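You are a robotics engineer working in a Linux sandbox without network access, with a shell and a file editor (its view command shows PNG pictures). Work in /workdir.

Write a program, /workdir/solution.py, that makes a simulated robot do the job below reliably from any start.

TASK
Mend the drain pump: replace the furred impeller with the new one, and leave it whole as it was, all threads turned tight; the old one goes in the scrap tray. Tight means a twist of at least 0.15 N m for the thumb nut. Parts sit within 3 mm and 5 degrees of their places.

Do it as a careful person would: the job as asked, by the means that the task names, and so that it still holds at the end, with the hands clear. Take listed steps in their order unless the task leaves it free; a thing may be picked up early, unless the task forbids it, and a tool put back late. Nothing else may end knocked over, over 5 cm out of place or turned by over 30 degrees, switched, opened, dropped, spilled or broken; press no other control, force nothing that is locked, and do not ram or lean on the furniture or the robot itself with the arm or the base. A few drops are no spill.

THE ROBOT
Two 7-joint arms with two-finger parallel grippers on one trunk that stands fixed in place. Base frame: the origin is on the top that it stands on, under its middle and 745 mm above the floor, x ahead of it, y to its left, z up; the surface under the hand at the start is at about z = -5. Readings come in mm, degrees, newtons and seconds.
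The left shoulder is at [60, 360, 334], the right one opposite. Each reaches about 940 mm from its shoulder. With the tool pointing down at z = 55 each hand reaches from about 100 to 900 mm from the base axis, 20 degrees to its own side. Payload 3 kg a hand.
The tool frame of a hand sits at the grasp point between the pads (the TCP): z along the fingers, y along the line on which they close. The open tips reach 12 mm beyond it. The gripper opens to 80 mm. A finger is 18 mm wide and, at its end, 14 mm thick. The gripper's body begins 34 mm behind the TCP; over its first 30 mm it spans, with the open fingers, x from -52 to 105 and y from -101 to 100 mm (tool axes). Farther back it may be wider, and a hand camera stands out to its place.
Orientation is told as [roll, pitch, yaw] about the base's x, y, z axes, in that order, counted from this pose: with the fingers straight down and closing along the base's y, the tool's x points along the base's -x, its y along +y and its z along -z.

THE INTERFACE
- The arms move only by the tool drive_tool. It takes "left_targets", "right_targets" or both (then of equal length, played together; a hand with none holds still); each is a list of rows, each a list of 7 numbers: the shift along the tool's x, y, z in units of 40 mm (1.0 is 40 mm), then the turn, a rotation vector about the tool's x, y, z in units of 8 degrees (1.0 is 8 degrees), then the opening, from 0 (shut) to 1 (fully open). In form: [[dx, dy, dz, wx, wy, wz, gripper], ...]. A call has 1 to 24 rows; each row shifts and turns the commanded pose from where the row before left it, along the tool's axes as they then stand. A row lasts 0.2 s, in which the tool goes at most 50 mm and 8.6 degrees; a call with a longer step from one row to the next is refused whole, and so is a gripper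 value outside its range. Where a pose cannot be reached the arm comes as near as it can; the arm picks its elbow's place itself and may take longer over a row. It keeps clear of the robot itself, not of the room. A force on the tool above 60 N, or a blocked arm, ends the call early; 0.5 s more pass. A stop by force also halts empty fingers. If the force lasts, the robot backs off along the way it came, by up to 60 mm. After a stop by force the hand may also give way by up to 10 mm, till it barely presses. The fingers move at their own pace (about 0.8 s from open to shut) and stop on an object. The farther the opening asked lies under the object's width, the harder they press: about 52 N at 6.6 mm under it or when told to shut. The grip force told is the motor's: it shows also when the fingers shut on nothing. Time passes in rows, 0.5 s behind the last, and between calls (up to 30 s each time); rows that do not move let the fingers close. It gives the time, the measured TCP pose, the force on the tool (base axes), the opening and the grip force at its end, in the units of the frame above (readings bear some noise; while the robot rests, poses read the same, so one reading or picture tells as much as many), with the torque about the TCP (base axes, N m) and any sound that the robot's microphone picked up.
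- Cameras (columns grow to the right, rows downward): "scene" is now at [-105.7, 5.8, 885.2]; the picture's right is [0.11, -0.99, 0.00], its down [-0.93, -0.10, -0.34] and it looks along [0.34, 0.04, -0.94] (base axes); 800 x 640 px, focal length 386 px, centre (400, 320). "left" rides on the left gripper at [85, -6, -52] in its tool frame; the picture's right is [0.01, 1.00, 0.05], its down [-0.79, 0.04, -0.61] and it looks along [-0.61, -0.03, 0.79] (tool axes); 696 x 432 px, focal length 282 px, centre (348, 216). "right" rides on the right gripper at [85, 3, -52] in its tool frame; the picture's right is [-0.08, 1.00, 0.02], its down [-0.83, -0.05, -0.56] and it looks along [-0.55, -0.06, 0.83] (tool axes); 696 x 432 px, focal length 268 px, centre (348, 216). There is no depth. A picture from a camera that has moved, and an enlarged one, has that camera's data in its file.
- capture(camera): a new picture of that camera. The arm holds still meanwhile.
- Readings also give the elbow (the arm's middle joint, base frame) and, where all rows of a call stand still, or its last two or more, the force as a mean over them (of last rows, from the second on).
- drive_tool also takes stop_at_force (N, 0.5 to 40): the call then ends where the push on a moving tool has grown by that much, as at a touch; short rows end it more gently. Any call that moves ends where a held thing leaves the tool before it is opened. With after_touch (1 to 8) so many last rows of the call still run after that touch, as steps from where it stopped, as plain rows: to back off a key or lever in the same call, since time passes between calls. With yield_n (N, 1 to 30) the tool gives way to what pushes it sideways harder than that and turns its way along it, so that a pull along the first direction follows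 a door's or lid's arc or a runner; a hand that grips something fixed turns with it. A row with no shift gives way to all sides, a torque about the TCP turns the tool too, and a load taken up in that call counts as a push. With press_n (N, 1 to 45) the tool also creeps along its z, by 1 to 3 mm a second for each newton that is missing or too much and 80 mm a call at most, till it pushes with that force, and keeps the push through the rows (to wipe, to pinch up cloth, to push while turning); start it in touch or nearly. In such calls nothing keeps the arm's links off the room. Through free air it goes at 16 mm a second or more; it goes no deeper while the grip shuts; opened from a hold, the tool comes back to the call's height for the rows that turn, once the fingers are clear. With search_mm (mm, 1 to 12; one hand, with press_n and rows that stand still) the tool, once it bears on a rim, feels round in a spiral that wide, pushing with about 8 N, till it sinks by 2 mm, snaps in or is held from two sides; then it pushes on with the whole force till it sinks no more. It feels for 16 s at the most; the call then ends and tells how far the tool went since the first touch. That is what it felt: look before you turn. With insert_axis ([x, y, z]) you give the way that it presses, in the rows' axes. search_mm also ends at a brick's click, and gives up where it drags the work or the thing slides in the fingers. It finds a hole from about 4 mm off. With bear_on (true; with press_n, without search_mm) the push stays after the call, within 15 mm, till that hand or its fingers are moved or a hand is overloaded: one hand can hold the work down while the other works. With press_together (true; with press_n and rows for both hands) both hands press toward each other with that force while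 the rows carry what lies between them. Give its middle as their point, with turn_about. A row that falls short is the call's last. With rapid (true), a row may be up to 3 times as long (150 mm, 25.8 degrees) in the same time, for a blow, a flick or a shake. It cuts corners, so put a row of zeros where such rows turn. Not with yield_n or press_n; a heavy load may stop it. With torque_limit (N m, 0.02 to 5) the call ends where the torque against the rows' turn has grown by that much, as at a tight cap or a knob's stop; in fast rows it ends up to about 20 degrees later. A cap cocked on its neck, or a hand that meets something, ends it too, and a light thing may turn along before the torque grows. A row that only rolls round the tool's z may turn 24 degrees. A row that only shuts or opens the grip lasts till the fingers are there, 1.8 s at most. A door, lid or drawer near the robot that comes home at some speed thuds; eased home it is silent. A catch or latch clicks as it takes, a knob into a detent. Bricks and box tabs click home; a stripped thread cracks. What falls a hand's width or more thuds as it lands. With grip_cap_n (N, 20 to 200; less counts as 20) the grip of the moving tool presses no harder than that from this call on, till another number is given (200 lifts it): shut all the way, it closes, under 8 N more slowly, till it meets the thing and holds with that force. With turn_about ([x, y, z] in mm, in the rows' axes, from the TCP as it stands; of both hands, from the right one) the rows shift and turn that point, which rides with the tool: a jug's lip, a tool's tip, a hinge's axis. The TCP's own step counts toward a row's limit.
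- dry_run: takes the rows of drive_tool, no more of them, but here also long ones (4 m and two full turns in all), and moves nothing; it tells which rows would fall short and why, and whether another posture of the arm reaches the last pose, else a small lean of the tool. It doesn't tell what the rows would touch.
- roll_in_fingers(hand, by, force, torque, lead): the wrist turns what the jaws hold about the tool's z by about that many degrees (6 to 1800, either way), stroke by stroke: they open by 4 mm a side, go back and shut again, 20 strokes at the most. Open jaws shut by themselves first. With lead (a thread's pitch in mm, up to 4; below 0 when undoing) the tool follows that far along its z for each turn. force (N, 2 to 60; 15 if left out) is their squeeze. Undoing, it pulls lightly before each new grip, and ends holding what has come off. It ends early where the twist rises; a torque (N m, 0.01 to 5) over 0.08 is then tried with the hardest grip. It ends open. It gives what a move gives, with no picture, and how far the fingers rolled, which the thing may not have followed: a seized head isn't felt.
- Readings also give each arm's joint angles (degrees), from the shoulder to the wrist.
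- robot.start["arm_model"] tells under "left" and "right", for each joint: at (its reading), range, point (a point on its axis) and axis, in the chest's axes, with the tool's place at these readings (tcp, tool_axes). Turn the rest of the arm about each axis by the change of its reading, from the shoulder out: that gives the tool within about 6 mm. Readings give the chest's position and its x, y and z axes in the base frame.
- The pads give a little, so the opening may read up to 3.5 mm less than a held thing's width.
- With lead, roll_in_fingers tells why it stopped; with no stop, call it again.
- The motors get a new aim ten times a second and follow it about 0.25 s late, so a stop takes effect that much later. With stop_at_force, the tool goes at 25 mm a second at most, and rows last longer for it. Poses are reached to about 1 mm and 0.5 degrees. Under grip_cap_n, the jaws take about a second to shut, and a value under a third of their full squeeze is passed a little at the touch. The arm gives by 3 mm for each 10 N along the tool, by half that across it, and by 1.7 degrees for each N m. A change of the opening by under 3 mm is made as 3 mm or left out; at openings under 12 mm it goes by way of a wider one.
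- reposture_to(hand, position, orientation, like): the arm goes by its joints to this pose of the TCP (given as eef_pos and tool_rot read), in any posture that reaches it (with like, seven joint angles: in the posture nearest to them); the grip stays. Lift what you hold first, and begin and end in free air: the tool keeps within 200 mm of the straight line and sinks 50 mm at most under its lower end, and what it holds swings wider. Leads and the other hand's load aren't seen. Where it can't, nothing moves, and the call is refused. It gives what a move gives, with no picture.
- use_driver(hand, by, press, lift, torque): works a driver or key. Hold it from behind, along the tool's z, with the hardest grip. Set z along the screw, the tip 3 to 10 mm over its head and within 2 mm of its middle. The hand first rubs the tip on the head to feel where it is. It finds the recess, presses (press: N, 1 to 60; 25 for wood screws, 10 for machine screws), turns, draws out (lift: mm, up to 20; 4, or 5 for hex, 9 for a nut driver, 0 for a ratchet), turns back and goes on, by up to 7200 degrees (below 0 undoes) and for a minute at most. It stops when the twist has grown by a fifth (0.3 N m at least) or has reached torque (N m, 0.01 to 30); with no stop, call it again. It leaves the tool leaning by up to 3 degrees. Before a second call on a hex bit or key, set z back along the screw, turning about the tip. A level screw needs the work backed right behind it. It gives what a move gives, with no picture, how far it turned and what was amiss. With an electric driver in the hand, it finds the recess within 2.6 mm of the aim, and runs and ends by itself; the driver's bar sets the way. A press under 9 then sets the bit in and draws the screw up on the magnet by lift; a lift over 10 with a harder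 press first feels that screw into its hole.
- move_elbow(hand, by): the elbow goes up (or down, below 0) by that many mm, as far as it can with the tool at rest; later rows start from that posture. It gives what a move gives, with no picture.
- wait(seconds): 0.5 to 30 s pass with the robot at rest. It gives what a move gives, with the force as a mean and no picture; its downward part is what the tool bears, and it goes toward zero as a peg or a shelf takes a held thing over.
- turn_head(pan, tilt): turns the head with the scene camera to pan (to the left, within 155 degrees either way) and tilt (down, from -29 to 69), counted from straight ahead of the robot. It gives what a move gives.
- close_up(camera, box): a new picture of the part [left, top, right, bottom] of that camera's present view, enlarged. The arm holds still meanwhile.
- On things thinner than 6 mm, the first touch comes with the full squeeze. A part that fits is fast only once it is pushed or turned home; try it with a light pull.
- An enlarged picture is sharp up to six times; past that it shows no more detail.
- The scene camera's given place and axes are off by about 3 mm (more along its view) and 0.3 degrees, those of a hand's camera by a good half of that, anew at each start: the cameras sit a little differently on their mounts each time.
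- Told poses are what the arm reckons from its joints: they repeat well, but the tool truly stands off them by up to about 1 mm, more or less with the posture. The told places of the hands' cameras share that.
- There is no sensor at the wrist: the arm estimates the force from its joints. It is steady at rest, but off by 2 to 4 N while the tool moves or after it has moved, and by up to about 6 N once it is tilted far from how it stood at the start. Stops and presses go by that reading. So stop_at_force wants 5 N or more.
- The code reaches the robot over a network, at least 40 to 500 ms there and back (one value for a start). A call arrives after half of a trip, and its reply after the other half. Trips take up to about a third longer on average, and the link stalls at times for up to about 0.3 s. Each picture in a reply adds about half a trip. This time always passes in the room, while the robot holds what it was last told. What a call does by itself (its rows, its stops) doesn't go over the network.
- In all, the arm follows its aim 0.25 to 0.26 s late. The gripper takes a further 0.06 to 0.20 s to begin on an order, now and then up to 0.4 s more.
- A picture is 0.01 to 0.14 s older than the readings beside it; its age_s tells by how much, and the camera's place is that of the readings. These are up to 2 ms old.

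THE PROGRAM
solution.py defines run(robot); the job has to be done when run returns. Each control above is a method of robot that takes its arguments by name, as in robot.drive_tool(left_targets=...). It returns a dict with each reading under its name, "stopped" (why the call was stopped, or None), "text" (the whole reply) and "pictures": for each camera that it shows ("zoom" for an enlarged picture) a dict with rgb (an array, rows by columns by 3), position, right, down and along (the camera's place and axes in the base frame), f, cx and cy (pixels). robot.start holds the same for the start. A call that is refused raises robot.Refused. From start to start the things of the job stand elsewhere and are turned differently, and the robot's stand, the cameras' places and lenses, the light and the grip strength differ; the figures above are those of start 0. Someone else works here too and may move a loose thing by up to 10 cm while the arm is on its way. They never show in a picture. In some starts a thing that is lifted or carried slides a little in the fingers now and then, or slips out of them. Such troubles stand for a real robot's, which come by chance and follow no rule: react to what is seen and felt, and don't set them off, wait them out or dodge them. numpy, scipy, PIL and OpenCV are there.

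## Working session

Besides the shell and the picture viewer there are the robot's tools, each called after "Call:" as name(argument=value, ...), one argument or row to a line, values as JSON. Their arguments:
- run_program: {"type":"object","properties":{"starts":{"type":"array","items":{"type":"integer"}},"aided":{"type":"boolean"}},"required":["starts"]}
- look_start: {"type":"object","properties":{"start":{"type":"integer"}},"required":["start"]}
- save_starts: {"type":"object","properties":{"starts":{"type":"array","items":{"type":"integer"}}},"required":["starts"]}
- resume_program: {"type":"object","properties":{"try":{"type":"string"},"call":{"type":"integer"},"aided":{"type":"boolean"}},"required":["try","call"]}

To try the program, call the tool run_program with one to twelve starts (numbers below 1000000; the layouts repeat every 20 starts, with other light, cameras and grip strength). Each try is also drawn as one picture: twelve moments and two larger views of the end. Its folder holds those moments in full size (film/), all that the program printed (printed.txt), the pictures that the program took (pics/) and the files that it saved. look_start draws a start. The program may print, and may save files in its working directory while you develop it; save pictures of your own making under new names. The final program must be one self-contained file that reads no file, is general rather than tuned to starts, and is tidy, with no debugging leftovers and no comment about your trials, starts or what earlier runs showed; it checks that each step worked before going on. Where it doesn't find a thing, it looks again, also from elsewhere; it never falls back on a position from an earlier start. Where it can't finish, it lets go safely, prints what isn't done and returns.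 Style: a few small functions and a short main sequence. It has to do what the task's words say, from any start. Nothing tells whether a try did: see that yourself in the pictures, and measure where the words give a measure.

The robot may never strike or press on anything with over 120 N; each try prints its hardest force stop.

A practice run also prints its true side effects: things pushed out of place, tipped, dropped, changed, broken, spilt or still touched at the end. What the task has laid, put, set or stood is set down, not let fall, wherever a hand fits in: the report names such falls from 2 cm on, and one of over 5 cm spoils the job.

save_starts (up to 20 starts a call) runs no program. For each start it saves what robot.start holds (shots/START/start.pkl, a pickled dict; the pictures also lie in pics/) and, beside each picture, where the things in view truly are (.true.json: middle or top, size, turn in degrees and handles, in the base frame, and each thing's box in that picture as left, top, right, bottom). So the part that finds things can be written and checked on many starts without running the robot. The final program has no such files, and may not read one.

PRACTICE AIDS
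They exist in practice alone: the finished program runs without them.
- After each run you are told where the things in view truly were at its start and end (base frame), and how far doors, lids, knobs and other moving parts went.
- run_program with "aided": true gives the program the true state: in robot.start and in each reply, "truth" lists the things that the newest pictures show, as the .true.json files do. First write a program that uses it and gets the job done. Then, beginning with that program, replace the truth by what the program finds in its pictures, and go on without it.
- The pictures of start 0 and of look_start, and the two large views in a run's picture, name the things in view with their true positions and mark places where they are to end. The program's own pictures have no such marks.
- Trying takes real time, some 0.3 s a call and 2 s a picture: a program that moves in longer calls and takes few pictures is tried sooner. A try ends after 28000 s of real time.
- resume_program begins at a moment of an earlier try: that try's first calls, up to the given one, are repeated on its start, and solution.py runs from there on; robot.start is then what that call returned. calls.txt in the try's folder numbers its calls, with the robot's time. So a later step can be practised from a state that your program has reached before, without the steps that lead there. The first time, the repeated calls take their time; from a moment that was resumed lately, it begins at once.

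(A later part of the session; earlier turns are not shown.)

```bash
cd /workdir && sed -n 1,420p solution.py
```

```text
"""Mends the drain pump: thumb nuts and housing off, impellers exchanged, housing and nuts back on.

Poses are 4 x 4 matrices in the base frame, in mm and degrees. A part's origin is the middle of its foot.
A hand's pose has its z pointing back from the fingers, so that a hand reaching down stands upright.
"""
import itertools
from contextlib import suppress

import cv2
import numpy as np
from numpy.linalg import inv, norm
from scipy.ndimage import uniform_filter1d
from scipy.spatial.transform import Rotation


class Trouble(Exception):
    """A step did not go as it should."""


MISHAPS = (Trouble, ValueError, cv2.error)


# ---------------------------------------------------------------- geometry

def frame(x=0, y=0, z=0, roll=0, pitch=0, yaw=0):
    pose = np.eye(4)
    pose[:3, :3] = Rotation.from_euler('xyz', [roll, pitch, yaw], degrees=True).as_matrix()
    pose[:3, 3] = x, y, z
    return pose


def place_of(pose):
    return pose[:3, 3]


def yaw_of(pose):
    return np.degrees(np.arctan2(-pose[0, 1], pose[1, 1]))


def tilt_of(pose):
    return np.degrees(np.arccos(np.clip(pose[2, 2], -1, 1)))


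def upright(pose):
    return frame(*place_of(pose), yaw=yaw_of(pose))


def above(pose, height):
    return frame(z=height) @ pose


def carried(pose, points):
    return points @ pose[:3, :3].T + pose[:3, 3]


def lowest(pose, points):
    return carried(pose, points)[:, 2].min()


def wrapped(angle, period=360):
    return (angle + period / 2) % period - period / 2


def cheapest_first(costs_and_things):
    return [thing for _, thing in sorted(costs_and_things, key=lambda entry: entry[0])]


def grid(*axes):
    return np.stack(np.meshgrid(*axes, indexing='ij'), -1).astype(float)


class Solid:
    """A box or a cylinder about its z, given by the pose of its middle and its half sizes."""

    def __init__(self, pose, half, is_round):
        self.pose, self.inverse = pose, inv(pose)
        self.half, self.is_round = np.maximum(half, 0.05), is_round

    def moved(self, pose):
        return Solid(pose @ self.pose, self.half, self.is_round)

    def scaled(self, size):
        return Solid(frame(*place_of(self.pose) * (size - 1)) @ self.pose, self.half * size, self.is_round)

    def edges(self, eye):
        """Pairs of close points along the edges and along the flanks that the eye sees."""
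        def span(count):
            return np.linspace(-1, 1, int(count) + 2)[1:-1, None] + [0, 1e-3]

        def line(*columns):
            return np.stack(np.broadcast_arrays(*columns), -1)

        if self.is_round:
            x, y, _ = carried(self.inverse, eye) / self.half
            flanks = np.arctan2(y, x) + np.arccos(1 / max(np.hypot(x, y), 1)) * np.array([1, -1])
            rim = np.pi * span(10 + 3 * self.half[0])
            lines = [line(np.cos(rim), np.sin(rim), end) for end in (-1, 1)]
            lines += [line(np.cos(flank), np.sin(flank), span(self.half[2])) for flank in flanks]
        else:
            lines = [np.roll(line(span(self.half[axis]), a, b), axis, -1)
                     for axis in range(3) for a in (-1, 1) for b in (-1, 1)]
        return carried(self.pose, np.concatenate(lines) * self.half)

    def hides(self, points, eye):
        start = carried(self.inverse, points) / (self.half - 0.03)
        ray = carried(self.inverse, eye) / (self.half - 0.03) - start + 1e-9
        first, last = np.sort([(-1 - start) / ray, (1 - start) / ray], axis=0)
        enter, leave = first.max(1).clip(0), last.min(1)
        start, ray = start[:, :2], ray[:, :2]
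        nearest = np.clip(-(start * ray).sum(1) / (ray ** 2).sum(1), enter, leave)
        return (enter < leave) & (self.is_round * norm(start + nearest[:, None] * ray, axis=1) < 1)

    def distance(self, points):
        """How far the points are from the box about it; below zero inside."""
        excess = np.abs(carried(self.inverse, points)) - self.half
        return norm(excess.clip(0), axis=-1) + excess.max(-1).clip(max=0)


def points_of(solids):
    return np.concatenate([solid.edges(np.zeros(3))[::3, 0] for solid in solids])


def is_clear(solids, poses, cloud, margin):
    clouds = (carried(inv(pose), cloud) for pose in poses)
    return all(solid.distance(points).min() > margin for points in clouds for solid in solids)


def cylinder(radius, low, high, **where):
    return Solid(frame(**where) @ frame(z=(low + high) / 2), (radius, radius, (high - low) / 2), True)


def box(xs, ys, zs, **where):
    return Solid(frame(**where) @ frame(*np.mean([xs, ys, zs], 1)), np.ptp([xs, ys, zs], 1) / 2, False)


# ---------------------------------------------------------------- shapes, at the pump's nominal size

STUDS = (-48, 48)
FLANGE_HEIGHT, EAR_HEIGHT, IMPELLER_GAP = 63.4, 29.5, 2.6
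NUT = [cylinder(6.5, 0, 4), cylinder(3.8, 0, 2), cylinder(11.4, 5, 11.4), cylinder(10.62, 4, 12.5),
       cylinder(2.62, 6, 12.5)]
IMPELLER = [cylinder(19.2, 0, 2), cylinder(6.27, 1, 19), cylinder(4.85, 5, 20.6),
            *(box((-19.1, 19.1), (-1.17, 1.17), (2, 15.3), yaw=yaw) for yaw in (30, 90, 150))]
HOUSING = [cylinder(27.4, 0.5, EAR_HEIGHT), cylinder(12.4, EAR_HEIGHT, 49.9), cylinder(8.55, 30, 49.9),
           box((-1.9, 1.9), (-42, 42), (2.3, 27.7)),
           *(cylinder(radius, 0.5, EAR_HEIGHT, y=y) for radius in (7.7, 2.8) for y in STUDS),
           *(cylinder(radius, 20, 54.5, z=15.4, pitch=-90) for radius in (8.7, 6))]
CLOSED_PUMP = HOUSING + [solid.moved(frame(0, y, EAR_HEIGHT)) for solid in NUT for y in STUDS]
PAD_CORNERS = np.array([(-8.75, 0, -9.6), (-8.75, 9.35, -9.6), (-8.75, 9.35, 5.5), (-8.75, 7.9, 5.5),
                        (8.75, 7.9, 5.5), (8.75, 0, 5.5)])


def fingers(gap):
    return [box(xs, side * (gap / 2 + np.array(ys)), zs) for side in (-1, 1)
            for xs, ys, zs in (((-9, 9), (0, 14), (-12.6, 8)), ((-10, 10), (6, 22), (8, 20)),
                               ((-11, 11), (12, 30), (20, 36)))]


def pad_outlines(gap):
    pads = [(PAD_CORNERS + [0, gap / 2, 0]) * [1, side, 1] for side in (-1, 1)]
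    return [box(*zip(a, b)) for corners in pads for a, b in zip(corners, corners[1:])]


# ---------------------------------------------------------------- fitting shapes to pictures

def sample(image, pixels):
    return cv2.remap(image, pixels.astype('f4'), None, cv2.INTER_CUBIC)


class Picture:
    """A camera's picture, with the direction and strength of its edges."""

    def __init__(self, shot, correction=0, screens=()):
        self.eye, self.screens = np.array(shot['position']) + correction, screens
        self.axes = np.array([shot['right'], shot['down'], shot['along']])
        self.focal, self.centre = shot['f'], np.array([shot['cx'], shot['cy']]) - 0.5
        self.rgb = np.asarray(shot['rgb'], 'f4')
        down, right = np.gradient(cv2.GaussianBlur(np.sqrt(self.rgb + 8), (0, 0), 1), axis=(0, 1))
        self.edges = np.dstack([(right ** 2 - down ** 2).sum(2), (2 * right * down).sum(2)])
        self.directions = self.edges / ((right ** 2 + down ** 2).sum(2, keepdims=True) + 0.02)

    def project(self, points):
        seen = (points - self.eye) @ self.axes.T
        return seen[..., :2] / seen[..., 2:].clip(1) * self.focal + self.centre

    def pixels_per_mm(self, point):
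        return self.focal / max((point - self.eye) @ self.axes[2], 30)

    def outline(self, solids, pose):
        """The edge points in view, their normals in space, and their normals in the picture as doubled angles."""
        eye = carried(inv(pose), self.eye)
        edges = np.concatenate([solid.edges(eye) for solid in solids])
        edges = carried(pose, edges[~np.any([solid.hides(edges[:, 0], eye) for solid in solids], 0)])
        for screen in self.screens:
            shown = ~screen.hides(edges[:, 0], self.eye)
            edges = edges[shown] if shown.sum() > 30 else edges
        normals = np.cross(edges[:, 1] - edges[:, 0], edges[:, 0] - self.eye)
        u, v = (self.project(edges[:, 1]) - self.project(edges[:, 0])).T
        doubled = 2 * np.arctan2(u, -v)
        return edges[:, 0], normals / norm(normals, axis=1)[:, None], np.c_[np.cos(doubled), np.sin(doubled)]

    def search(self, solids, guesses, reach, depth):
        """The guesses, each shifted to where it meets the edges best, the likeliest first."""
        step = max(1, reach / 12)
        across = np.arange(-reach, reach + 0.1, step)
        shifts = grid(across, across, np.linspace(-depth, depth, 1 + 2 * int(depth / 2 / step))).reshape(-1, 3)
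        directions = cv2.GaussianBlur(self.directions, (0, 0), 0.5 * step * self.pixels_per_mm(place_of(guesses[0])))
        found = []
        for guess in guesses:
            points, _, doubled = self.outline(solids, guess)
            few = slice(None, None, len(points) // 150 + 1)
            scores = (sample(directions, self.project(points[few] + shifts[:, None])) * doubled[few]).sum(2).mean(1)
            found.append((-scores.max(), frame(*shifts[scores.argmax()]) @ guess))
        return cheapest_first(found)

    def snap(self, solids, pose, reach, may_turn):
        """The pose, drawn onto the strongest edges within reach."""
        points, normals, doubled = self.outline(solids, pose)
        steps, middle = np.linspace(-reach, reach, 41), points.mean(0)
        probes = self.project(points[:, None] + steps[:, None] * normals[:, None])
        strength = np.sqrt((sample(self.edges, probes) * doubled[:, None]).sum(2).clip(0))
        strength *= np.exp(-(steps / reach) ** 2 / 2)
        offsets = steps[strength.argmax(1)]
        trust = np.minimum(strength.max(1) / 0.4, 1) * (np.abs(offsets) < reach)
        effects, change = np.c_[normals, np.cross(points - middle, normals)], np.zeros(6)
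        damping = np.diag([0.02] * 3 + [10 if may_turn else 1e12] * 3)
        for _ in range(5):
            weighted = effects.T * trust / (1 + ((effects @ change - offsets) * 4 / reach) ** 2)
            change = np.linalg.solve(weighted @ effects + damping, weighted @ offsets)
        return frame(*middle + change[:3], *np.degrees(change[3:])) @ frame(*-middle) @ pose

    def fit(self, solids, pose, reach, may_turn):
        """The pose that fits the edges, and how well each point of its outline is borne out."""
        finest = 2 / self.pixels_per_mm(place_of(pose))
        for snap_reach in np.geomspace(max(reach, finest), max(0.35, finest), 10):
            pose = self.snap(solids, pose, snap_reach, may_turn)
        points, _, doubled = self.outline(solids, pose)
        return pose, (sample(self.directions, self.project(points[None])) * doubled).sum(2)

    def match(self, solids, guesses, reach, depth=0, may_turn=True):
        """The pose near the guesses that fits best, and the share of its outline that the picture shows."""
        def best_of(poses):
            fits = [self.fit(solids, pose, max(1.2, reach / 10), may_turn) for pose in poses]
            return max(fits, key=lambda fit: np.sum(fit[1] - 0.42))

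        by_tilt = {}
        for pose in self.search(solids, guesses, reach, depth):
            by_tilt.setdefault(round(tilt_of(pose) / 15), []).append(pose)
        pose, _ = best_of(pose for poses in by_tilt.values() for pose in poses[:8])
        ray = place_of(pose) - self.eye
        pose, agreement = best_of(frame(*ray * share) @ pose for share in np.linspace(-0.03, 0.03, 7))
        return pose, agreement.mean()

    def contrast(self, look, solids, pose):
        """The share of a shape's silhouette that has that look, less the share of its surroundings."""
        inside = np.zeros(self.rgb.shape[:2], 'u1')
        for solid in solids:
            cv2.fillConvexPoly(inside, cv2.convexHull(self.project(points_of([solid.moved(pose)])).astype('i4')), 1)
        around = cv2.dilate(inside, None, iterations=int(5 * self.pixels_per_mm(place_of(pose))) + 1) - inside
        has_look = LOOKS[look](*cv2.split((self.rgb + 5) / (np.median(self.rgb) + 5))).astype('f4')
        return cv2.mean(has_look, inside)[0] - cv2.mean(has_look, around)[0]


def enlarged(robot, camera, view, point, width):
    """A new picture of so many mm about a point, which is given as the camera saw it in that view."""
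    size = np.array(view.rgb.shape[1::-1])
    half = size / 2 * np.clip(width * view.pixels_per_mm(point) / size[0], 1 / 6, 1)
    middle = np.clip(view.project(point), half, size - half)
    return robot.close_up(camera=camera, box=[int(v) for v in (*middle - half, *middle + half)])['pictures']['zoom']


# ---------------------------------------------------------------- finding things by their colour

MAP = grid(np.arange(-40, 720, 2), np.arange(-600, 600, 2), 0)[:, :, 0]
LOOKS = {'red': lambda r, g, b: r > 1.9 * g,
         'blue': lambda r, g, b: g + b > 3.6 * r,
         'brass': lambda r, g, b: (r > 1.3 * b) & (g > 1.15 * b) & (r < 1.6 * g),
         'white': lambda r, g, b: (r > 1.1) & (b > 1)}


def top_view(picture, height):
    return sample(cv2.GaussianBlur(picture.rgb, (0, 0), 0.7), picture.project(MAP + [0, 0, height])).clip(0, 255)


def patches(picture, look, height, earlier=None):
    """The outlines of whole patches on a level plane that have that look against the table, or an earlier picture."""
    rgb = top_view(picture, height)
    seen = rgb.sum(2) > 0
    table_colour = np.median(picture.rgb.reshape(-1, 3) if seen.mean() < 0.1 else rgb[seen], axis=0)
    background = top_view(earlier, height) if earlier else table_colour
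    mask = (LOOKS[look](*cv2.split((rgb + 5) / (background + 5))) | ~seen).astype('u1')
    mask[:2] = mask[-2:] = mask[:, :2] = mask[:, -2:] = 1
    contours, _ = cv2.findContours(cv2.medianBlur(mask, 3), cv2.RETR_LIST, cv2.CHAIN_APPROX_SIMPLE)
    outlines = [MAP[contour[:, 0, 1], contour[:, 0, 0], :2].astype('f4') for contour in contours]
    return [outline for outline in outlines if cv2.contourArea(outline, True) > 60]


def leaflet_foot(picture):
    """The middle of the leaflet's lower edge, with y along it: a step from dark to bright of about its width."""
    grey = np.log(picture.rgb.sum(2) + 30)
    found = []
    for yaw in range(-44, 45):
        points = carried(frame(yaw=yaw), MAP)
        levels = sample(grey, picture.project(points))
        before = np.max([np.roll(levels, shift, 0) for shift in (4, 7, 12)], 0)
        is_step = ((levels > before + 0.12) & (before > 3) & (MAP[..., 0] > 250)).astype('f4')
        narrow, wide, beyond = (uniform_filter1d(is_step, cells, mode='constant') for cells in (201, 231, 401))
        scores = uniform_filter1d(narrow + wide - beyond, 31)
        best = np.unravel_index(scores.argmax(), scores.shape)
        if scores[best] > 0.8:
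            found.append((-scores[best], frame(*points[best], yaw=yaw) @ frame(x=-5)))
    return cheapest_first(found)[0] if found else None


def tray_in(picture, table):
    """The pose of the scrap tray, if the picture shows all of it."""
    for outline in patches(picture, 'red', table + 22):
        middle, sides, yaw = cv2.minAreaRect(outline)
        if np.abs(np.sort(sides) - [102, 122]).max() < 16:
            return frame(*middle, table, yaw=yaw + 90 * (sides[0] < sides[1]))
    return None


# ---------------------------------------------------------------- one hand

TOOL_AXES = np.array([-1, 1, -1])
GRIPPER_BODY = [box((-22, 22), (-101, 101), (34, 100)), box((-30, 30), (-60, 60), (65, 100)),
                box((-103, 53), (-20, 20), (44, 105)), box((-120, 0), (-20, 20), (58, 90)),
                box((-50, 75), (-92, 105), (100, 160)), box((-125, 125), (-125, 125), (160, 270))]
CAMERA, WRIST = np.array([-85, 0, 52]), np.array([0, 0, 210])
WRIST_MIDDLE = -45
SAFE_HEIGHT = 430
RESTING, READY = [60, -32, -50, 122, -25, 80, 20], [53, -20, 0, 127, 0, 73, 0]


class Hand:
    """An arm with its gripper and camera."""

    def __init__(self, robot, name):
        self.robot, self.name, self.reply = robot, name, robot.start
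        self.side = 1 if name == 'left' else -1
        self.shoulder = np.array([60, 360 * self.side])
        self.over_bench = frame(330, 0, SAFE_HEIGHT, yaw=-50 * self.side)
        self.out_of_the_way = frame(505, 380 * self.side, SAFE_HEIGHT)
        self.aim, self.opening, self.posture = self.pose, self.gap, None
        self.first_pose, self.first_view = self.pose, Picture(robot.start['pictures'][name])
        self.camera_error = None

    def reading(self, key):
        return self.reply[f'{self.name}_{key}']

    @property
    def pose(self):
        return frame(*self.reading('eef_pos'), *self.reading('tool_rot'))

    @property
    def gap(self):
        return self.reading('finger_gap')

    @property
    def upward_force(self):
        return self.reading('ft_force')[2]

    def bearing(self, pose):
        ahead, aside = carried(pose, WRIST)[:2] - self.shoulder
        return np.degrees(np.arctan2(aside, ahead))

    def awkwardness(self, pose):
        """A cost for a twisted or bent wrist and a folded or stretched arm; infinite near the ends of their ranges."""
        twist = wrapped(self.side * (yaw_of(pose) - self.bearing(pose)) - WRIST_MIDDLE)
        stretch = norm(carried(pose, WRIST)[:2] - self.shoulder)
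        bend = norm(place_of(pose)[:2] - self.shoulder) - stretch
        if abs(twist) > 140 or stretch < 315:
            return np.inf
        return abs(twist + WRIST_MIDDLE) + 2 * max(0, 420 + 2 * max(0, bend) - stretch) + 3 * max(0, stretch - 680)

    def coordinates(self, pose):
        """Place, roll, pitch and yaw, with the yaw counted the way that the wrist can turn."""
        roll, pitch, yaw = Rotation.from_matrix(pose[:3, :3]).as_euler('xyz', degrees=True)
        near = self.bearing(pose) + self.side * WRIST_MIDDLE
        if abs(wrapped(yaw - yaw_of(self.aim))) < 15:
            near = self.bearing(self.aim) + self.side * self.reading('joint angles')[6]
        return np.r_[place_of(pose), roll, pitch, near + wrapped(yaw - near)]

    def track(self, start, goal, step, turn=8):
        """Poses along the straight way, at most so many mm and degrees apart."""
        start, goal = self.coordinates(start), self.coordinates(goal)
        change = np.abs(goal - start)
        count = int(max(norm(change[:3]) / step, change[3:].sum() / turn)) + 2
        return [frame(*point) for point in np.linspace(start, goal, count)]

    def rows(self, track):
        steps = [inv(a) @ b for a, b in zip(track, track[1:])]
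        return [np.r_[place_of(step) * TOOL_AXES / 40,
                      Rotation.from_matrix(step[:3, :3]).as_rotvec(degrees=True) * TOOL_AXES / 8,
                      min(self.opening / 80, 1)].tolist() for step in steps]

    def call(self, control, **arguments):
        try:
            return getattr(self.robot, control)(**arguments)
        except self.robot.Refused as refusal:
            raise Trouble(refusal) from refusal

    def can_reach(self, stops):
        rows = [row for a, b in zip(stops, stops[1:]) for row in self.rows(self.track(a, b, 400, 90))]
        with suppress(Trouble):
            return self.call('dry_run', **{f'{self.name}_targets': rows})['text'].startswith('every row is in reach')
        return False

    def act(self, control, **arguments):
        """Runs one of the robot's own routines with this hand and tells why it stopped."""
        self.reply = self.call(control, hand=self.name, **arguments)
        self.aim = self.pose
        return self.reply['stopped'] or ''

    def drive(self, track, **options):
        """Follows a track; tells whether a touch that was asked for ended it."""
        self.posture = None
        self.reply = self.call('drive_tool', **{f'{self.name}_targets': self.rows(track)}, **options)
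        stopped = self.reply['stopped'] or ('out of reach' if 'out of reach' in self.reply['text'] else '')
```

Call:
run_program(
  starts=[180,181,183,185,186,187,189,190,192,193,195,197],
)

```text
start 180: the program ran to its end; ended at 1404 s after 424 calls; force stops 0; side effects: none; picture: runs/045_start180/film.png
truly, at the start (base frame, mm): new impeller middle [101.0, -19.0, 5.0], turned -101.0 degrees; pump housing middle [276.0, 16.0, 81.0], turned -92.0 degrees; thumb nut middle [291.0, 62.0, 91.0], turned -92.0 degrees; thumb nut middle [288.0, -31.0, 92.0], turned 112.0 degrees; scrap tray top [336.0, -115.0, -1.0], turned -8.0 degrees; leaflet middle [536.0, -70.0, 126.0], turned -88.0 degrees; scrap tray middle [336.0, -115.0, 8.0], turned -8.0 degrees
truly, at the end (base frame, mm): pump housing middle [276.0, 16.0, 81.0], turned -92.0 degrees; thumb nut middle [291.0, 62.0, 91.0], turned -145.0 degrees; thumb nut middle [288.0, -31.0, 91.0], turned 133.0 degrees; furred impeller middle [338.0, -116.0, 9.0], turned -67.0 degrees; scrap tray top [336.0, -115.0, -1.0], turned -8.0 degrees

start 181: the program ran to its end; ended at 1403 s after 483 calls; force stops 0; side effects: none; picture: runs/045_start181/film.png
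truly, at the start (base frame, mm): new impeller middle [280.0, -134.0, 2.0], turned 69.0 degrees; pump housing middle [293.0, -24.0, 79.0], turned -97.0 degrees; thumb nut middle [312.0, 22.0, 90.0], turned -97.0 degrees; thumb nut middle [301.0, -73.0, 91.0], turned 28.0 degrees; scrap tray top [286.0, -319.0, -4.0], turned 28.0 degrees; leaflet middle [590.0, 10.0, 134.0], turned -101.0 degrees; scrap tray middle [286.0, -319.0, 4.0], turned 28.0 degrees
truly, at the end (base frame, mm): pump housing middle [293.0, -24.0, 79.0], turned -97.0 degrees; thumb nut middle [312.0, 22.0, 90.0], turned -95.0 degrees; thumb nut middle [301.0, -73.0, 90.0], turned -176.0 degrees; furred impeller middle [284.0, -317.0, 6.0], turned -92.0 degrees; scrap tray top [286.0, -319.0, -4.0], turned 28.0 degrees

start 183: the program ran to its end; ended at 1412 s after 532 calls; force stops 0; side effects: none; picture: runs/045_start183/film.png
truly, at the start (base frame, mm): new impeller middle [241.0, -131.0, 0.0], turned -58.0 degrees; pump housing middle [236.0, 42.0, 79.0], turned -92.0 degrees; thumb nut middle [251.0, 90.0, 91.0], turned -73.0 degrees; thumb nut middle [248.0, -7.0, 91.0], turned -118.0 degrees; scrap tray top [114.0, -139.0, -6.0], turned 143.0 degrees; leaflet middle [523.0, 51.0, 117.0], turned -88.0 degrees
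truly, at the end (base frame, mm): pump housing middle [236.0, 42.0, 79.0], turned -91.0 degrees; thumb nut middle [251.0, 90.0, 90.0], turned 147.0 degrees; thumb nut middle [248.0, -7.0, 90.0], turned 27.0 degrees; furred impeller middle [116.0, -138.0, 4.0], turned -127.0 degrees; scrap tray top [114.0, -139.0, -6.0], turned 143.0 degrees
lay_aside: stopped in row 6 (right hand): the held thing left the tool

start 185: the program ran to its end; ended at 1434 s after 476 calls; force stops 0; side effects: none; picture: runs/045_start185/film.png
truly, at the start (base frame, mm): new impeller middle [314.0, -238.0, 9.0], turned -142.0 degrees; pump housing middle [317.0, -33.0, 86.0], turned -96.0 degrees; thumb nut middle [335.0, 13.0, 98.0], turned 146.0 degrees; thumb nut middle [326.0, -81.0, 97.0], turned -96.0 degrees; scrap tray top [219.0, -250.0, 3.0], turned 85.0 degrees; leaflet middle [525.0, -153.0, 135.0], turned -106.0 degrees; scrap tray middle [219.0, -250.0, 11.0], turned 85.0 degrees
truly, at the end (base frame, mm): pump housing middle [317.0, -33.0, 86.0], turned -96.0 degrees; thumb nut middle [335.0, 13.0, 97.0], turned 130.0 degrees; thumb nut middle [326.0, -81.0, 97.0], turned -117.0 degrees; furred impeller middle [220.0, -249.0, 13.0], turned -125.0 degrees; scrap tray top [219.0, -250.0, 3.0], turned 85.0 degrees; leaflet middle [525.0, -153.0, 135.0], turned -106.0 degrees

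start 186: the program ran to its end; ended at 1280 s after 499 calls; force stops 0; side effects: none; picture: runs/045_start186/film.png
truly, at the start (base frame, mm): new impeller middle [149.0, 95.0, 1.0], turned -98.0 degrees; pump housing middle [250.0, 133.0, 77.0], turned -86.0 degrees; thumb nut middle [260.0, 180.0, 88.0], turned 8.0 degrees; thumb nut middle [267.0, 88.0, 89.0], turned 104.0 degrees; scrap tray top [262.0, -154.0, -5.0], turned -22.0 degrees; leaflet middle [582.0, 80.0, 131.0], turned -88.0 degrees
truly, at the end (base frame, mm): pump housing middle [250.0, 133.0, 77.0], turned -86.0 degrees; thumb nut middle [260.0, 180.0, 87.0], turned 24.0 degrees; thumb nut middle [267.0, 88.0, 87.0], turned -163.0 degrees; furred impeller middle [259.0, -153.0, 5.0], turned -112.0 degrees; scrap tray top [262.0, -154.0, -5.0], turned -22.0 degrees

start 187: the program ran to its end; ended at 1209 s after 450 calls; force stops 0; side effects: none; picture: runs/045_start187/film.png
truly, at the start (base frame, mm): new impeller middle [80.0, -139.0, 1.0], turned 11.0 degrees; pump housing middle [225.0, 21.0, 81.0], turned -90.0 degrees; thumb nut middle [239.0, 71.0, 93.0], turned -108.0 degrees; thumb nut middle [239.0, -28.0, 94.0], turned -143.0 degrees; scrap tray top [342.0, -145.0, -5.0], turned 116.0 degrees; leaflet middle [546.0, -31.0, 123.0], turned -98.0 degrees
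truly, at the end (base frame, mm): pump housing middle [224.0, 21.0, 81.0], turned -90.0 degrees; thumb nut middle [239.0, 71.0, 93.0], turned 30.0 degrees; thumb nut middle [239.0, -28.0, 93.0], turned 157.0 degrees; furred impeller middle [342.0, -145.0, 5.0], turned -123.0 degrees; scrap tray top [342.0, -145.0, -5.0], turned 116.0 degrees

start 189: the program ran to its end; ended at 1315 s after 451 calls; force stops 0; side effects: none; picture: runs/045_start189/film.png
truly, at the start (base frame, mm): new impeller middle [322.0, -60.0, 3.0], turned -173.0 degrees; pump housing middle [297.0, 117.0, 83.0], turned -91.0 degrees; thumb nut middle [311.0, 166.0, 95.0], turned -159.0 degrees; thumb nut middle [310.0, 68.0, 94.0], turned -91.0 degrees; scrap tray top [348.0, -200.0, -3.0], turned -94.0 degrees; leaflet middle [581.0, 48.0, 133.0], turned -107.0 degrees
truly, at the end (base frame, mm): pump housing middle [296.0, 117.0, 83.0], turned -91.0 degrees; thumb nut middle [311.0, 166.0, 94.0], turned -150.0 degrees; thumb nut middle [310.0, 68.0, 94.0], turned 56.0 degrees; furred impeller middle [349.0, -199.0, 7.0], turned -123.0 degrees; scrap tray top [348.0, -200.0, -3.0], turned -94.0 degrees

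start 190: the program ran to its end; ended at 1308 s after 442 calls; force stops 0; side effects: none; picture: runs/045_start190/film.png
truly, at the start (base frame, mm): new impeller middle [379.0, -89.0, 7.0], turned 17.0 degrees; pump housing middle [304.0, 64.0, 84.0], turned -84.0 degrees; thumb nut middle [313.0, 113.0, 95.0], turned 120.0 degrees; thumb nut middle [322.0, 18.0, 96.0], turned -142.0 degrees; scrap tray top [259.0, -141.0, 1.0], turned -53.0 degrees; leaflet middle [569.0, 73.0, 137.0], turned -81.0 degrees
truly, at the end (base frame, mm): pump housing middle [304.0, 64.0, 84.0], turned -84.0 degrees; thumb nut middle [313.0, 113.0, 95.0], turned 157.0 degrees; thumb nut middle [322.0, 18.0, 95.0], turned 70.0 degrees; furred impeller middle [260.0, -140.0, 11.0], turned -113.0 degrees; scrap tray top [260.0, -142.0, 1.0], turned -53.0 degrees

start 192: the program ran to its end; ended at 1255 s after 415 calls; force stops 0; side effects: none; picture: runs/045_start192/film.png
truly, at the start (base frame, mm): new impeller middle [87.0, 167.0, 8.0], turned -123.0 degrees; pump housing middle [299.0, 188.0, 86.0], turned -90.0 degrees; thumb nut middle [313.0, 235.0, 96.0], turned -90.0 degrees; thumb nut middle [312.0, 140.0, 96.0], turned -90.0 degrees; scrap tray top [301.0, -52.0, 2.0], turned 177.0 degrees; leaflet middle [609.0, 84.0, 128.0], turned -83.0 degrees; scrap tray middle [301.0, -52.0, 11.0], turned 177.0 degrees
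truly, at the end (base frame, mm): pump housing middle [300.0, 188.0, 86.0], turned -90.0 degrees; thumb nut middle [313.0, 235.0, 97.0], turned -163.0 degrees; thumb nut middle [312.0, 140.0, 96.0], turned 176.0 degrees; furred impeller middle [301.0, -52.0, 12.0], turned -93.0 degrees; scrap tray top [301.0, -51.0, 2.0], turned 177.0 degrees

start 193: the program ran to its end; ended at 1227 s after 462 calls; force stops 0; side effects: none; picture: runs/045_start193/film.png
truly, at the start (base frame, mm): new impeller middle [156.0, -171.0, 3.0], turned -130.0 degrees; pump housing middle [177.0, 26.0, 85.0], turned -84.0 degrees; thumb nut middle [186.0, 77.0, 97.0], turned -169.0 degrees; thumb nut middle [196.0, -21.0, 96.0], turned -84.0 degrees; scrap tray top [293.0, -180.0, -3.0], turned -103.0 degrees; leaflet middle [510.0, 58.0, 123.0], turned -90.0 degrees
truly, at the end (base frame, mm): pump housing middle [177.0, 26.0, 84.0], turned -84.0 degrees; thumb nut middle [186.0, 77.0, 96.0], turned 122.0 degrees; thumb nut middle [196.0, -21.0, 96.0], turned 167.0 degrees; furred impeller middle [294.0, -180.0, 7.0], turned -103.0 degrees; scrap tray top [293.0, -180.0, -3.0], turned -103.0 degrees

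start 195: the program ran to its end; ended at 1235 s after 433 calls; force stops 0; side effects: none; picture: runs/045_start195/film.png
truly, at the start (base frame, mm): new impeller middle [310.0, -80.0, 0.0], turned -132.0 degrees; pump housing middle [278.0, 91.0, 81.0], turned -96.0 degrees; thumb nut middle [297.0, 139.0, 93.0], turned 33.0 degrees; thumb nut middle [287.0, 41.0, 92.0], turned -96.0 degrees; scrap tray top [198.0, -96.0, -6.0], turned -163.0 degrees; leaflet middle [537.0, 36.0, 114.0], turned -86.0 degrees
truly, at the end (base frame, mm): pump housing middle [279.0, 91.0, 81.0], turned -96.0 degrees; thumb nut middle [297.0, 139.0, 92.0], turned 57.0 degrees; thumb nut middle [287.0, 41.0, 92.0], turned 110.0 degrees; furred impeller middle [199.0, -95.0, 4.0], turned -103.0 degrees; scrap tray top [199.0, -96.0, -6.0], turned -163.0 degrees

start 197: the program ran to its end; ended at 1573 s after 447 calls; force stops 0; side effects: none; picture: runs/045_start197/film.png
truly, at the start (base frame, mm): new impeller middle [150.0, 2.0, 3.0], turned 23.0 degrees; pump housing middle [191.0, 166.0, 79.0], turned -89.0 degrees; thumb nut middle [203.0, 213.0, 91.0], turned -126.0 degrees; thumb nut middle [205.0, 120.0, 90.0], turned -153.0 degrees; scrap tray top [260.0, -49.0, -3.0], turned 26.0 degrees; leaflet middle [489.0, 84.0, 119.0], turned -89.0 degrees
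truly, at the end (base frame, mm): pump housing middle [191.0, 166.0, 79.0], turned -89.0 degrees; thumb nut middle [203.0, 213.0, 89.0], turned 142.0 degrees; thumb nut middle [205.0, 120.0, 89.0], turned 94.0 degrees; furred impeller middle [255.0, -48.0, 7.0], turned -95.0 degrees; scrap tray top [260.0, -49.0, -3.0], turned 26.0 degrees
```

```bash
cd /workdir && sed -n 420,800p solution.py
```

```text
        stopped = self.reply['stopped'] or ('out of reach' if 'out of reach' in self.reply['text'] else '')
        lag = place_of(self.pose) - place_of(track[-1])
        twist = Rotation.from_matrix((inv(track[-1]) @ self.pose)[:3, :3]).as_rotvec(degrees=True)
        self.aim = self.pose if stopped else frame(*lag * 0.4) @ track[-1] @ frame(0, 0, 0, *twist * 0.4)
        if stopped and 'as was asked' not in stopped and 'search_mm' not in options:
            raise Trouble(stopped.split(';')[0])
        return bool(stopped)

    def move(self, pose, step=35, **options):
        track = self.track(self.aim, pose, step)
        return any(self.drive(track[first:first + 25], **options) for first in range(0, len(track) - 1, 24))

    def feel_down(self, depth):
        return self.move(above(self.aim, -depth), step=2.5, stop_at_force=7)

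    def feel_for_hole(self):
        self.drive([self.aim] * 14, press_n=10, search_mm=3)

    def nudge(self, rise):
        """A small step up or down that gives way sideways."""
        x, y, _ = self.reading('ft_force')
        self.drive([self.aim, frame(0.1 * x, 0.1 * y, np.clip(rise, -3, 3)) @ self.aim])
        self.aim = self.pose

    def creep(self, rise, limit):
        """Pulls or pushes step by step, then eases off; tells whether it came so far within the force limit."""
        goal, way, force = self.pose[2, 3] + rise, np.sign(rise), 0
        with suppress(Trouble):
            for _ in range(80):
                if force < limit and (goal - self.pose[2, 3]) * way > 0:
                    self.nudge(way * max(1, 0.25 * (limit - force)))
                    force = abs(self.upward_force)
        came_through = (goal - self.pose[2, 3]) * way <= 0
        for _ in range(8):
            if self.upward_force * way < -6:
                self.nudge(0.3 * self.upward_force)
        return came_through

    def grip(self, opening):
        self.opening = opening
        self.drive([self.aim] * 2)

    def take_posture(self, pose, posture):
        if self.posture is not posture:
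            self.move(above(self.aim, SAFE_HEIGHT - self.aim[2, 3]), step=45)
            self.move(pose, step=45)
            self.act('reposture_to', position=place_of(pose).tolist(), orientation=[0, 0, yaw_of(pose)], like=posture)
            self.posture = posture

    def picture(self, point, width):
        pose = self.pose
        shot = enlarged(self.robot, self.name, self.first_view, carried(self.first_pose @ inv(pose), point), width)
        if self.camera_error is None:
            return Picture(shot)
        return Picture(shot, pose[:3, :3] @ self.camera_error, [solid.moved(pose) for solid in fingers(self.gap)])

    def calibrate(self):
        """Finds where the camera truly sits from how it sees the finger pads."""
        self.grip(20)
        pads, score = self.picture(place_of(self.pose), 130).match(pad_outlines(self.gap), [self.pose], 8, 8, False)
        if score < 0.7:
            raise Trouble(f'the {self.name} camera does not make out the fingers')
        self.camera_error = -place_of(inv(self.pose) @ pads)


# ---------------------------------------------------------------- the loose parts

ROUND = 30
LEANS = (0, 13, -13, 28, -28, 40, 50, 58)
SPARE_OPENING = 11
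BODY_POINTS, HAND_POINTS = points_of(GRIPPER_BODY), points_of(GRIPPER_BODY + fingers(0))


class Part:
    """A loose part: its shape, how it is gripped, where it is and where it sits in the pump.

    travel is its way along shaft or studs. Rests are the pitches and spins in which it can lie after a fall,
    perches the places about its seat where it can get caught.
    A pinch is a width and the height where it has that width, at every pinch_turn; the TCP goes grip_rise higher.
    """

    def __init__(self, name, look, size, seat):
        self.name, self.look, self.seat = name, look, seat
        self.solids = [solid.scaled(size) for solid in self.solids]
        self.pinches, self.travel = np.array(self.pinches) * size, self.travel * size
        self.points = points_of(self.solids)
        self.middle = np.array([0, 0, self.points[:, 2].max() / 2])
        self.radius = norm(self.points - self.middle, axis=1).max()
        self.pose, self.lost_at = seat, None

    @property
    def pinch(self):
        return self.pinches[0 if self.pose is None or tilt_of(self.pose) < 120 else -1]

    @property
    def centre(self):
        return carried(self.pose, self.middle)

    def lose(self, place):
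        self.pose, self.lost_at = None, place

    def height(self):
        return self.pose[2, 3] - self.seat[2, 3]

    def is_engaged(self):
        """Whether it is on its shaft or studs, all the way down or not."""
        if self.pose is None:
            return False
        x, y, z = place_of(inv(self.seat) @ self.pose)
        return np.hypot(x, y) < 3 and -3 < z < self.travel and tilt_of(self.pose) < 10

    def is_home(self):
        turned = wrapped(yaw_of(self.pose) - yaw_of(self.seat), self.symmetry)
        return self.is_engaged() and self.height() < 1.5 and abs(turned) < 45

    def seatings(self, hold):
        return [self.seat @ frame(yaw=yaw) @ hold for yaw in range(0, 360, self.symmetry)]

    def ways_to_lie(self, spot):
        poses = []
        for pitch, spin in self.rests:
            lying = frame(pitch=pitch) @ frame(*-self.middle, yaw=spin)
            lying = above(lying, -lowest(lying, self.points))
            poses += [frame(*spot, yaw=yaw) @ lying for yaw in range(0, 360 if pitch % 180 else self.symmetry, 10)]
        return poses

    def grasps(self, leans):
        """Hand poses that pinch it on a level line, each with a cost."""
        (width, height), points = self.pinch, carried(self.pose, self.points)
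        for yaw, lean in itertools.product(range(0, 360, 15), leans):
            skew, line = abs(wrapped(yaw, self.pinch_turn)), self.pose @ frame(z=height, yaw=yaw)
            grasp = above(upright(line), self.grip_rise + 2.6 * (lean != 0)) @ frame(pitch=lean)
            grasp = above(grasp, max(0, points[:, 2].min() + 1.8 - lowest(grasp, HAND_POINTS)))
            if skew < 20 and abs(line[2, 1]) < 0.4:
                if is_clear(GRIPPER_BODY + fingers(width + SPARE_OPENING), [grasp], points, 0):
                    yield 20 * skew + 4 * abs(lean) + 6000 * line[2, 1] ** 2, grasp

    def tilt_when_held(self, hold, lean):
        return tilt_of(frame(pitch=lean) @ inv(hold))

    def landings(self, hold, spots, lean):
        """Hand poses that bring it down on the spots, each with a cost."""
        hanging = frame(pitch=lean) @ inv(hold)
        x, y, _ = carried(hanging, self.middle)
        z = min(lowest(hanging, self.points), lowest(frame(pitch=lean), HAND_POINTS))
        hand_poses = [frame(yaw=yaw) @ frame(-x, -y, -z, pitch=lean) for yaw in range(0, 360, 30)]
        return [(cost, [spot @ pose]) for cost, spot in spots for pose in hand_poses]


class Nut(Part):
    solids, symmetry, travel = NUT, ROUND, 11.5
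    pinches, pinch_turn, grip_rise = [(22.4, 8.5)], 15, 6.5
    rests = [(pitch, 0) for pitch in np.linspace(0, 180, 9)]
    perches = [(0, 0, 4), (0, 28, 0), (0, -28, 0)]


class Impeller(Part):
    solids, symmetry, travel = IMPELLER, 60, 15.5
    pinches, pinch_turn, grip_rise = [(38.3, 8.5)], 60, 7
    rests = [(0, 0), (180, 0), *itertools.product((22, 45, 70, 98, 128, 157), (0, 20, 40))]
    perches = [(0, 0, 6), (0, 26, 0), (0, -26, 0), (36, 0, -10)]


class Housing(Part):
    solids, symmetry, travel = HOUSING, 360, 41
    pinches, pinch_turn, grip_rise = [(25.2, 44.5), (54.8, 8)], 15, 0
    rests = [(0, 0), (180, 0), *itertools.product((27, 55, 90, 138), range(15, 360, 30))]
    perches = [(0, 0, 10), (0, 55, -15), (0, -55, -15)]


# ---------------------------------------------------------------- the bench: what is where, and the ways between

LIKELY, SURE, CERTAIN = 0.5, 0.58, 0.74
HOVER = frame(z=35)
LEAFLET = box((0, 1), (-232, 232), (0, 350), pitch=36)
TRAY = box((-60, 60), (-50, 50), (0, 25))
STATOR = box((-26, 53), (-26, 26), (-58, -10))
MOTOR = [box((-56, 56), (-71, 71), (-FLANGE_HEIGHT, -58)), STATOR, cylinder(28, -10, 0),
         box((-7, 7), (-56, 56), (-6, 0)), *(cylinder(2.3, 0, 41, y=y) for y in STUDS)]
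HEAD_POST = box((-60, 95), (-45, 45), (45, 140))
WALL_BEHIND_PUMP = 440


def likeness(pose, other):
    marks = np.array([WRIST, (40, 0, 0)])
    return max(0, 120 - norm(carried(pose, marks) - carried(other, marks)))


class Bench:
    """Knows where things are, and moves the hands among them."""

    def __init__(self, robot):
        self.robot, self.hands = robot, [Hand(robot, 'right'), Hand(robot, 'left')]
        self.hand = self.main_hand = self.hands[0]
        self.held = self.hold = self.pump = self.tray = self.leaflet = self.first_overview = None
        self.table, self.size, self.scene_error = 0, 1, np.zeros(3)
        self.parts, self.chosen, self.shunned = [], [], []

    def others(self, but):
        return [part for part in self.parts if part not in (but, self.held) and part.pose is not None]

    def solids(self, but=None):
        things = [(self.pump, [solid.scaled(self.size) for solid in MOTOR]), (self.tray, [TRAY])]
        things += [(part.pose, part.solids) for part in self.others(but)]
        return [solid.moved(pose) for pose, solids in things for solid in solids]

    def obstacles(self, but=None):
        sheet = grid(0, np.linspace(-1, 1, 40), np.linspace(-1, 1, 30)).reshape(-1, 3) * LEAFLET.half
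        return np.concatenate([carried(self.leaflet @ LEAFLET.pose, sheet), points_of(self.solids(but))])

    def moving_solids(self):
        load = [solid.moved(inv(self.hold)) for solid in self.held.solids] if self.held else []
        return GRIPPER_BODY + fingers(self.hand.gap) + load

    def route(self, start, goal):
        """Up, across at the least height that clears everything, and down."""
        if np.abs(self.hand.coordinates(goal) - self.hand.coordinates(start))[[0, 1, 3, 4, 5]].max() < 5:
            return [goal]
        solids, cloud = self.moving_solids(), self.obstacles()
        for level in np.arange(self.table + 60 - points_of(solids)[:, 2].min(), SAFE_HEIGHT, 20):
            up, down = (above(pose, max(0, level - pose[2, 3])) for pose in (start, goal))
            if is_clear(solids, self.hand.track(up, down, 20), cloud, 18):
                break
        return [up] * int(level > start[2, 3]) + [down] * int(level > goal[2, 3]) + [goal]

    def travel(self, goal):
        """Follows the route, feeling its way where that passes close to something."""
        for pose in self.route(self.hand.aim, goal):
            solids, track = self.moving_solids(), self.hand.track(self.hand.aim, pose, 20)[1:]
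            if is_clear(solids, track, self.obstacles(), 12) and lowest(pose, points_of(solids)) > self.table + 12:
                self.hand.move(pose, step=15)
            elif self.hand.move(pose, step=4, stop_at_force=10):
                raise Trouble('the hand met something on its way')

    def withdraw(self):
        if self.parts and self.hand.posture is None:
            self.travel(self.hand.over_bench)

    def rest(self):
        """Takes the arms out of each other's way and out of the head's view."""
        self.withdraw()
        for hand in self.hands:
            hand.take_posture(hand.out_of_the_way, RESTING)

    def get_ready(self):
        """Brings the hand over the bench, with the elbow up."""
        self.withdraw()
        self.hand.take_posture(self.hand.over_bench, READY)

    def use(self, hand):
        if hand is not self.hand:
            self.rest()
            self.hand = hand
        if hand.posture is RESTING or (abs(hand.reading('joint angles')[2]) > 40 and not self.held):
            self.get_ready()
        if hand.camera_error is None:
            hand.calibrate()

    def can_visit(self, poses):
        """Whether the arm gets to the poses with some play, and away again; if need be by way of its ready posture."""
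        stops = [self.hand.aim]
        for pose in poses:
            stops += self.route(stops[-1], pose @ HOVER) + [pose, frame(x=-10) @ pose @ HOVER]
        if self.hand.can_reach(stops + self.route(stops[-1], self.hand.over_bench)):
            return True
        if self.hand.posture is READY:
            return False
        self.get_ready()
        return self.can_visit(poses)

    def blindness(self, point, pose):
        """A cost for how much about a point is hidden from the camera of a hand in that pose."""
        screens = [solid for solid in self.solids() + [HEAD_POST] if solid.distance(point) > 6]
        around = point + grid((-7, 0, 7), (-7, 0, 7), 0).reshape(-1, 3)
        is_hidden = np.any([screen.hides(around, carried(pose, CAMERA)) for screen in screens], 0)
        return 1500 * is_hidden.mean() * (point[2] < self.table + 20)

    def keeps_off_wall(self, poses):
        return all(carried(inv(self.pump) @ pose, BODY_POINTS)[:, 0].max() < WALL_BEHIND_PUMP for pose in poses)

    def choose(self, options, part=None, hands=None, margins=(14, 3)):
        """The handiest of the options, each a cost and some hand poses, that a hand can reach with room to spare."""
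        def roomy(hand, margin):
            costs = [cost + sum(map(hand.awkwardness, poses)) + 200 * (hand is not self.main_hand)
                     + sum(3 * likeness(poses[0], pose) for pose in self.shunned) for cost, poses in options]
            for index in np.argsort(costs)[:np.isfinite(costs).sum()]:
                poses = options[index][1]
                way = poses + [above(pose @ HOVER, rise) for pose in poses for rise in (-15, 15, 45)]
                tip_margin = min(1.5, margin) if part else margin
                if is_clear(tips, way, cloud, tip_margin) and is_clear(GRIPPER_BODY, way, cloud, margin):
                    if self.keeps_off_wall(way):
                        yield costs[index], poses

        options, cloud = list(options), self.obstacles(but=part)
        gaps = [(self.hand.gap if self.held else part.pinch[0]) + SPARE_OPENING] if part else [0, 40, 80]
        tips = [solid for gap in gaps for solid in fingers(gap)]
        hands = [self.hand] if self.held else hands or self.hands
        for margin in margins:
            for hand in sorted(hands, key=lambda hand: next(roomy(hand, margin), [np.inf])[0]):
                for _, self.chosen in itertools.islice(roomy(hand, margin), 120):
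                    self.use(hand)
                    if self.can_visit(self.chosen):
                        return self.chosen[0]
        return None

    def free_spots(self, part):
        """Poses on the table where the part can lie; the nearer to its seat and the roomier, the cheaper."""
        cloud = self.obstacles(but=part)
        room = np.maximum(part.radius + 30, (1.5 * cloud[:, 2]).clip(0, 90))
        room_to_tumble = 130 * (tilt_of(part.pose) > 60)
        keep_off = [(hand.shoulder, 370 if hand is self.main_hand else 240) for hand in self.hands]
        keep_off += [((0, 0), 200), (part.centre[:2], 70)]
        if isinstance(part, Housing):
            keep_off += [(place_of(thing)[:2], 135) for thing in [self.tray, self.parts[-1].pose] if thing is not None]
        for spot in grid(np.arange(190, 560, 30), np.arange(-390, 450, 30)).reshape(-1, 2):
            gaps = norm(spot - cloud[:, :2], axis=1)
            lack = max(0, (room - gaps).max(), *(distance - norm(spot - middle) for middle, distance in keep_off))
            if gaps.min() > part.radius + 5 and lack < 50:
                lack += max(0, room_to_tumble - gaps.min())
                yield norm(spot - place_of(part.seat)[:2]) + 10 * lack, frame(*spot, self.table)

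    def is_in_tray(self, part):
        return TRAY.moved(self.tray).distance(np.r_[part.centre[:2], self.table + 10]) < 0

    def tray_spots(self):
        return [(3 * np.hypot(x, y), self.tray @ frame(x, y, 4)) for x in (0, -22, 22) for y in (0, -15, 15)]

    # ------------------------------------------------------------ looking

    def overview(self, pan=0, point=(290, 0, 0), width=1150):
        self.rest()
        self.robot.turn_head(pan=pan, tilt=66)
        view = Picture(self.robot.capture(camera='scene')['pictures']['scene'])
        return Picture(enlarged(self.robot, 'scene', view, np.array(point), width), self.scene_error)

    def spots(self, picture, look, height, radius):
        """The middles of the patches with that look, off the leaflet; those most like a disc of that size first."""
        sheet, found = LEAFLET.moved(self.leaflet @ frame(x=25)), []
        for outline in patches(picture, look, height, self.first_overview if look == 'white' else None):
            middle, reach = cv2.minEnclosingCircle(outline)
            spot, radii = np.r_[middle, height], np.array([reach, np.sqrt(cv2.contourArea(outline) / np.pi)])
            if reach < radius + 50 and not sheet.hides((2 * spot - picture.eye)[None], picture.eye)[0]:
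                found.append((norm(radii - radius), spot))
        return cheapest_first(found)

    def survey(self):
        """Finds leaflet, tray and pump from the head."""
        for pan in (0, 20, -20):
            picture = self.overview(pan)
            self.leaflet, self.tray = leaflet_foot(picture), tray_in(picture, self.table)
            if self.leaflet is None or self.tray is None:
                continue
            for a, b in itertools.combinations(self.spots(picture, 'brass', 100, 11), 2):
                if 55 < norm(a - b) < 115:
                    middle = (a + b) / 2 - [0, 0, 42]
                    guesses = [frame(*middle, yaw=yaw) for yaw in range(0, 360, 6)]
                    pump, score = self.overview(pan, middle, 250).match(CLOSED_PUMP, guesses, 24, 24)
                    ray = place_of(pump) - picture.eye
                    self.pump = frame(*ray * (middle[2] - pump[2, 3]) / ray[2]) @ upright(pump)
                    if score > 0.45:
                        return
        raise Trouble('the head camera does not show pump, tray and leaflet')

    def measure_pump(self):
        """Two views from the hand give the pump's place and size, and with them the table's height."""
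        eyes, rays, poses = [], [], [self.pump]
        middle = place_of(self.pump) + [-10, 0, 25]
        self.use(self.main_hand)
        self.hand.grip(80)
        for aside in (-50, 50):
            self.travel(frame(*middle + [10, aside, 85], yaw=10))
            picture = self.hand.picture(middle, 230)
            pose, score = picture.match(CLOSED_PUMP, [self.pump @ frame(yaw=yaw) for yaw in range(0, 360, 4)], 24, 16)
            if score < SURE:
                raise Trouble('the hand camera does not make out the pump')
            eyes.append(picture.eye)
            rays.append(place_of(pose) - picture.eye)
            poses.append(pose)
        self.size = norm(eyes[0] - eyes[1]) / norm(rays[0] - rays[1])
        is_outvoted = (inv(pose) @ sum(poses))[0, 0] < 0
        pump = frame(*np.mean(eyes, 0) + self.size * np.mean(rays, 0), yaw=yaw_of(pose) + 180 * is_outvoted)
```

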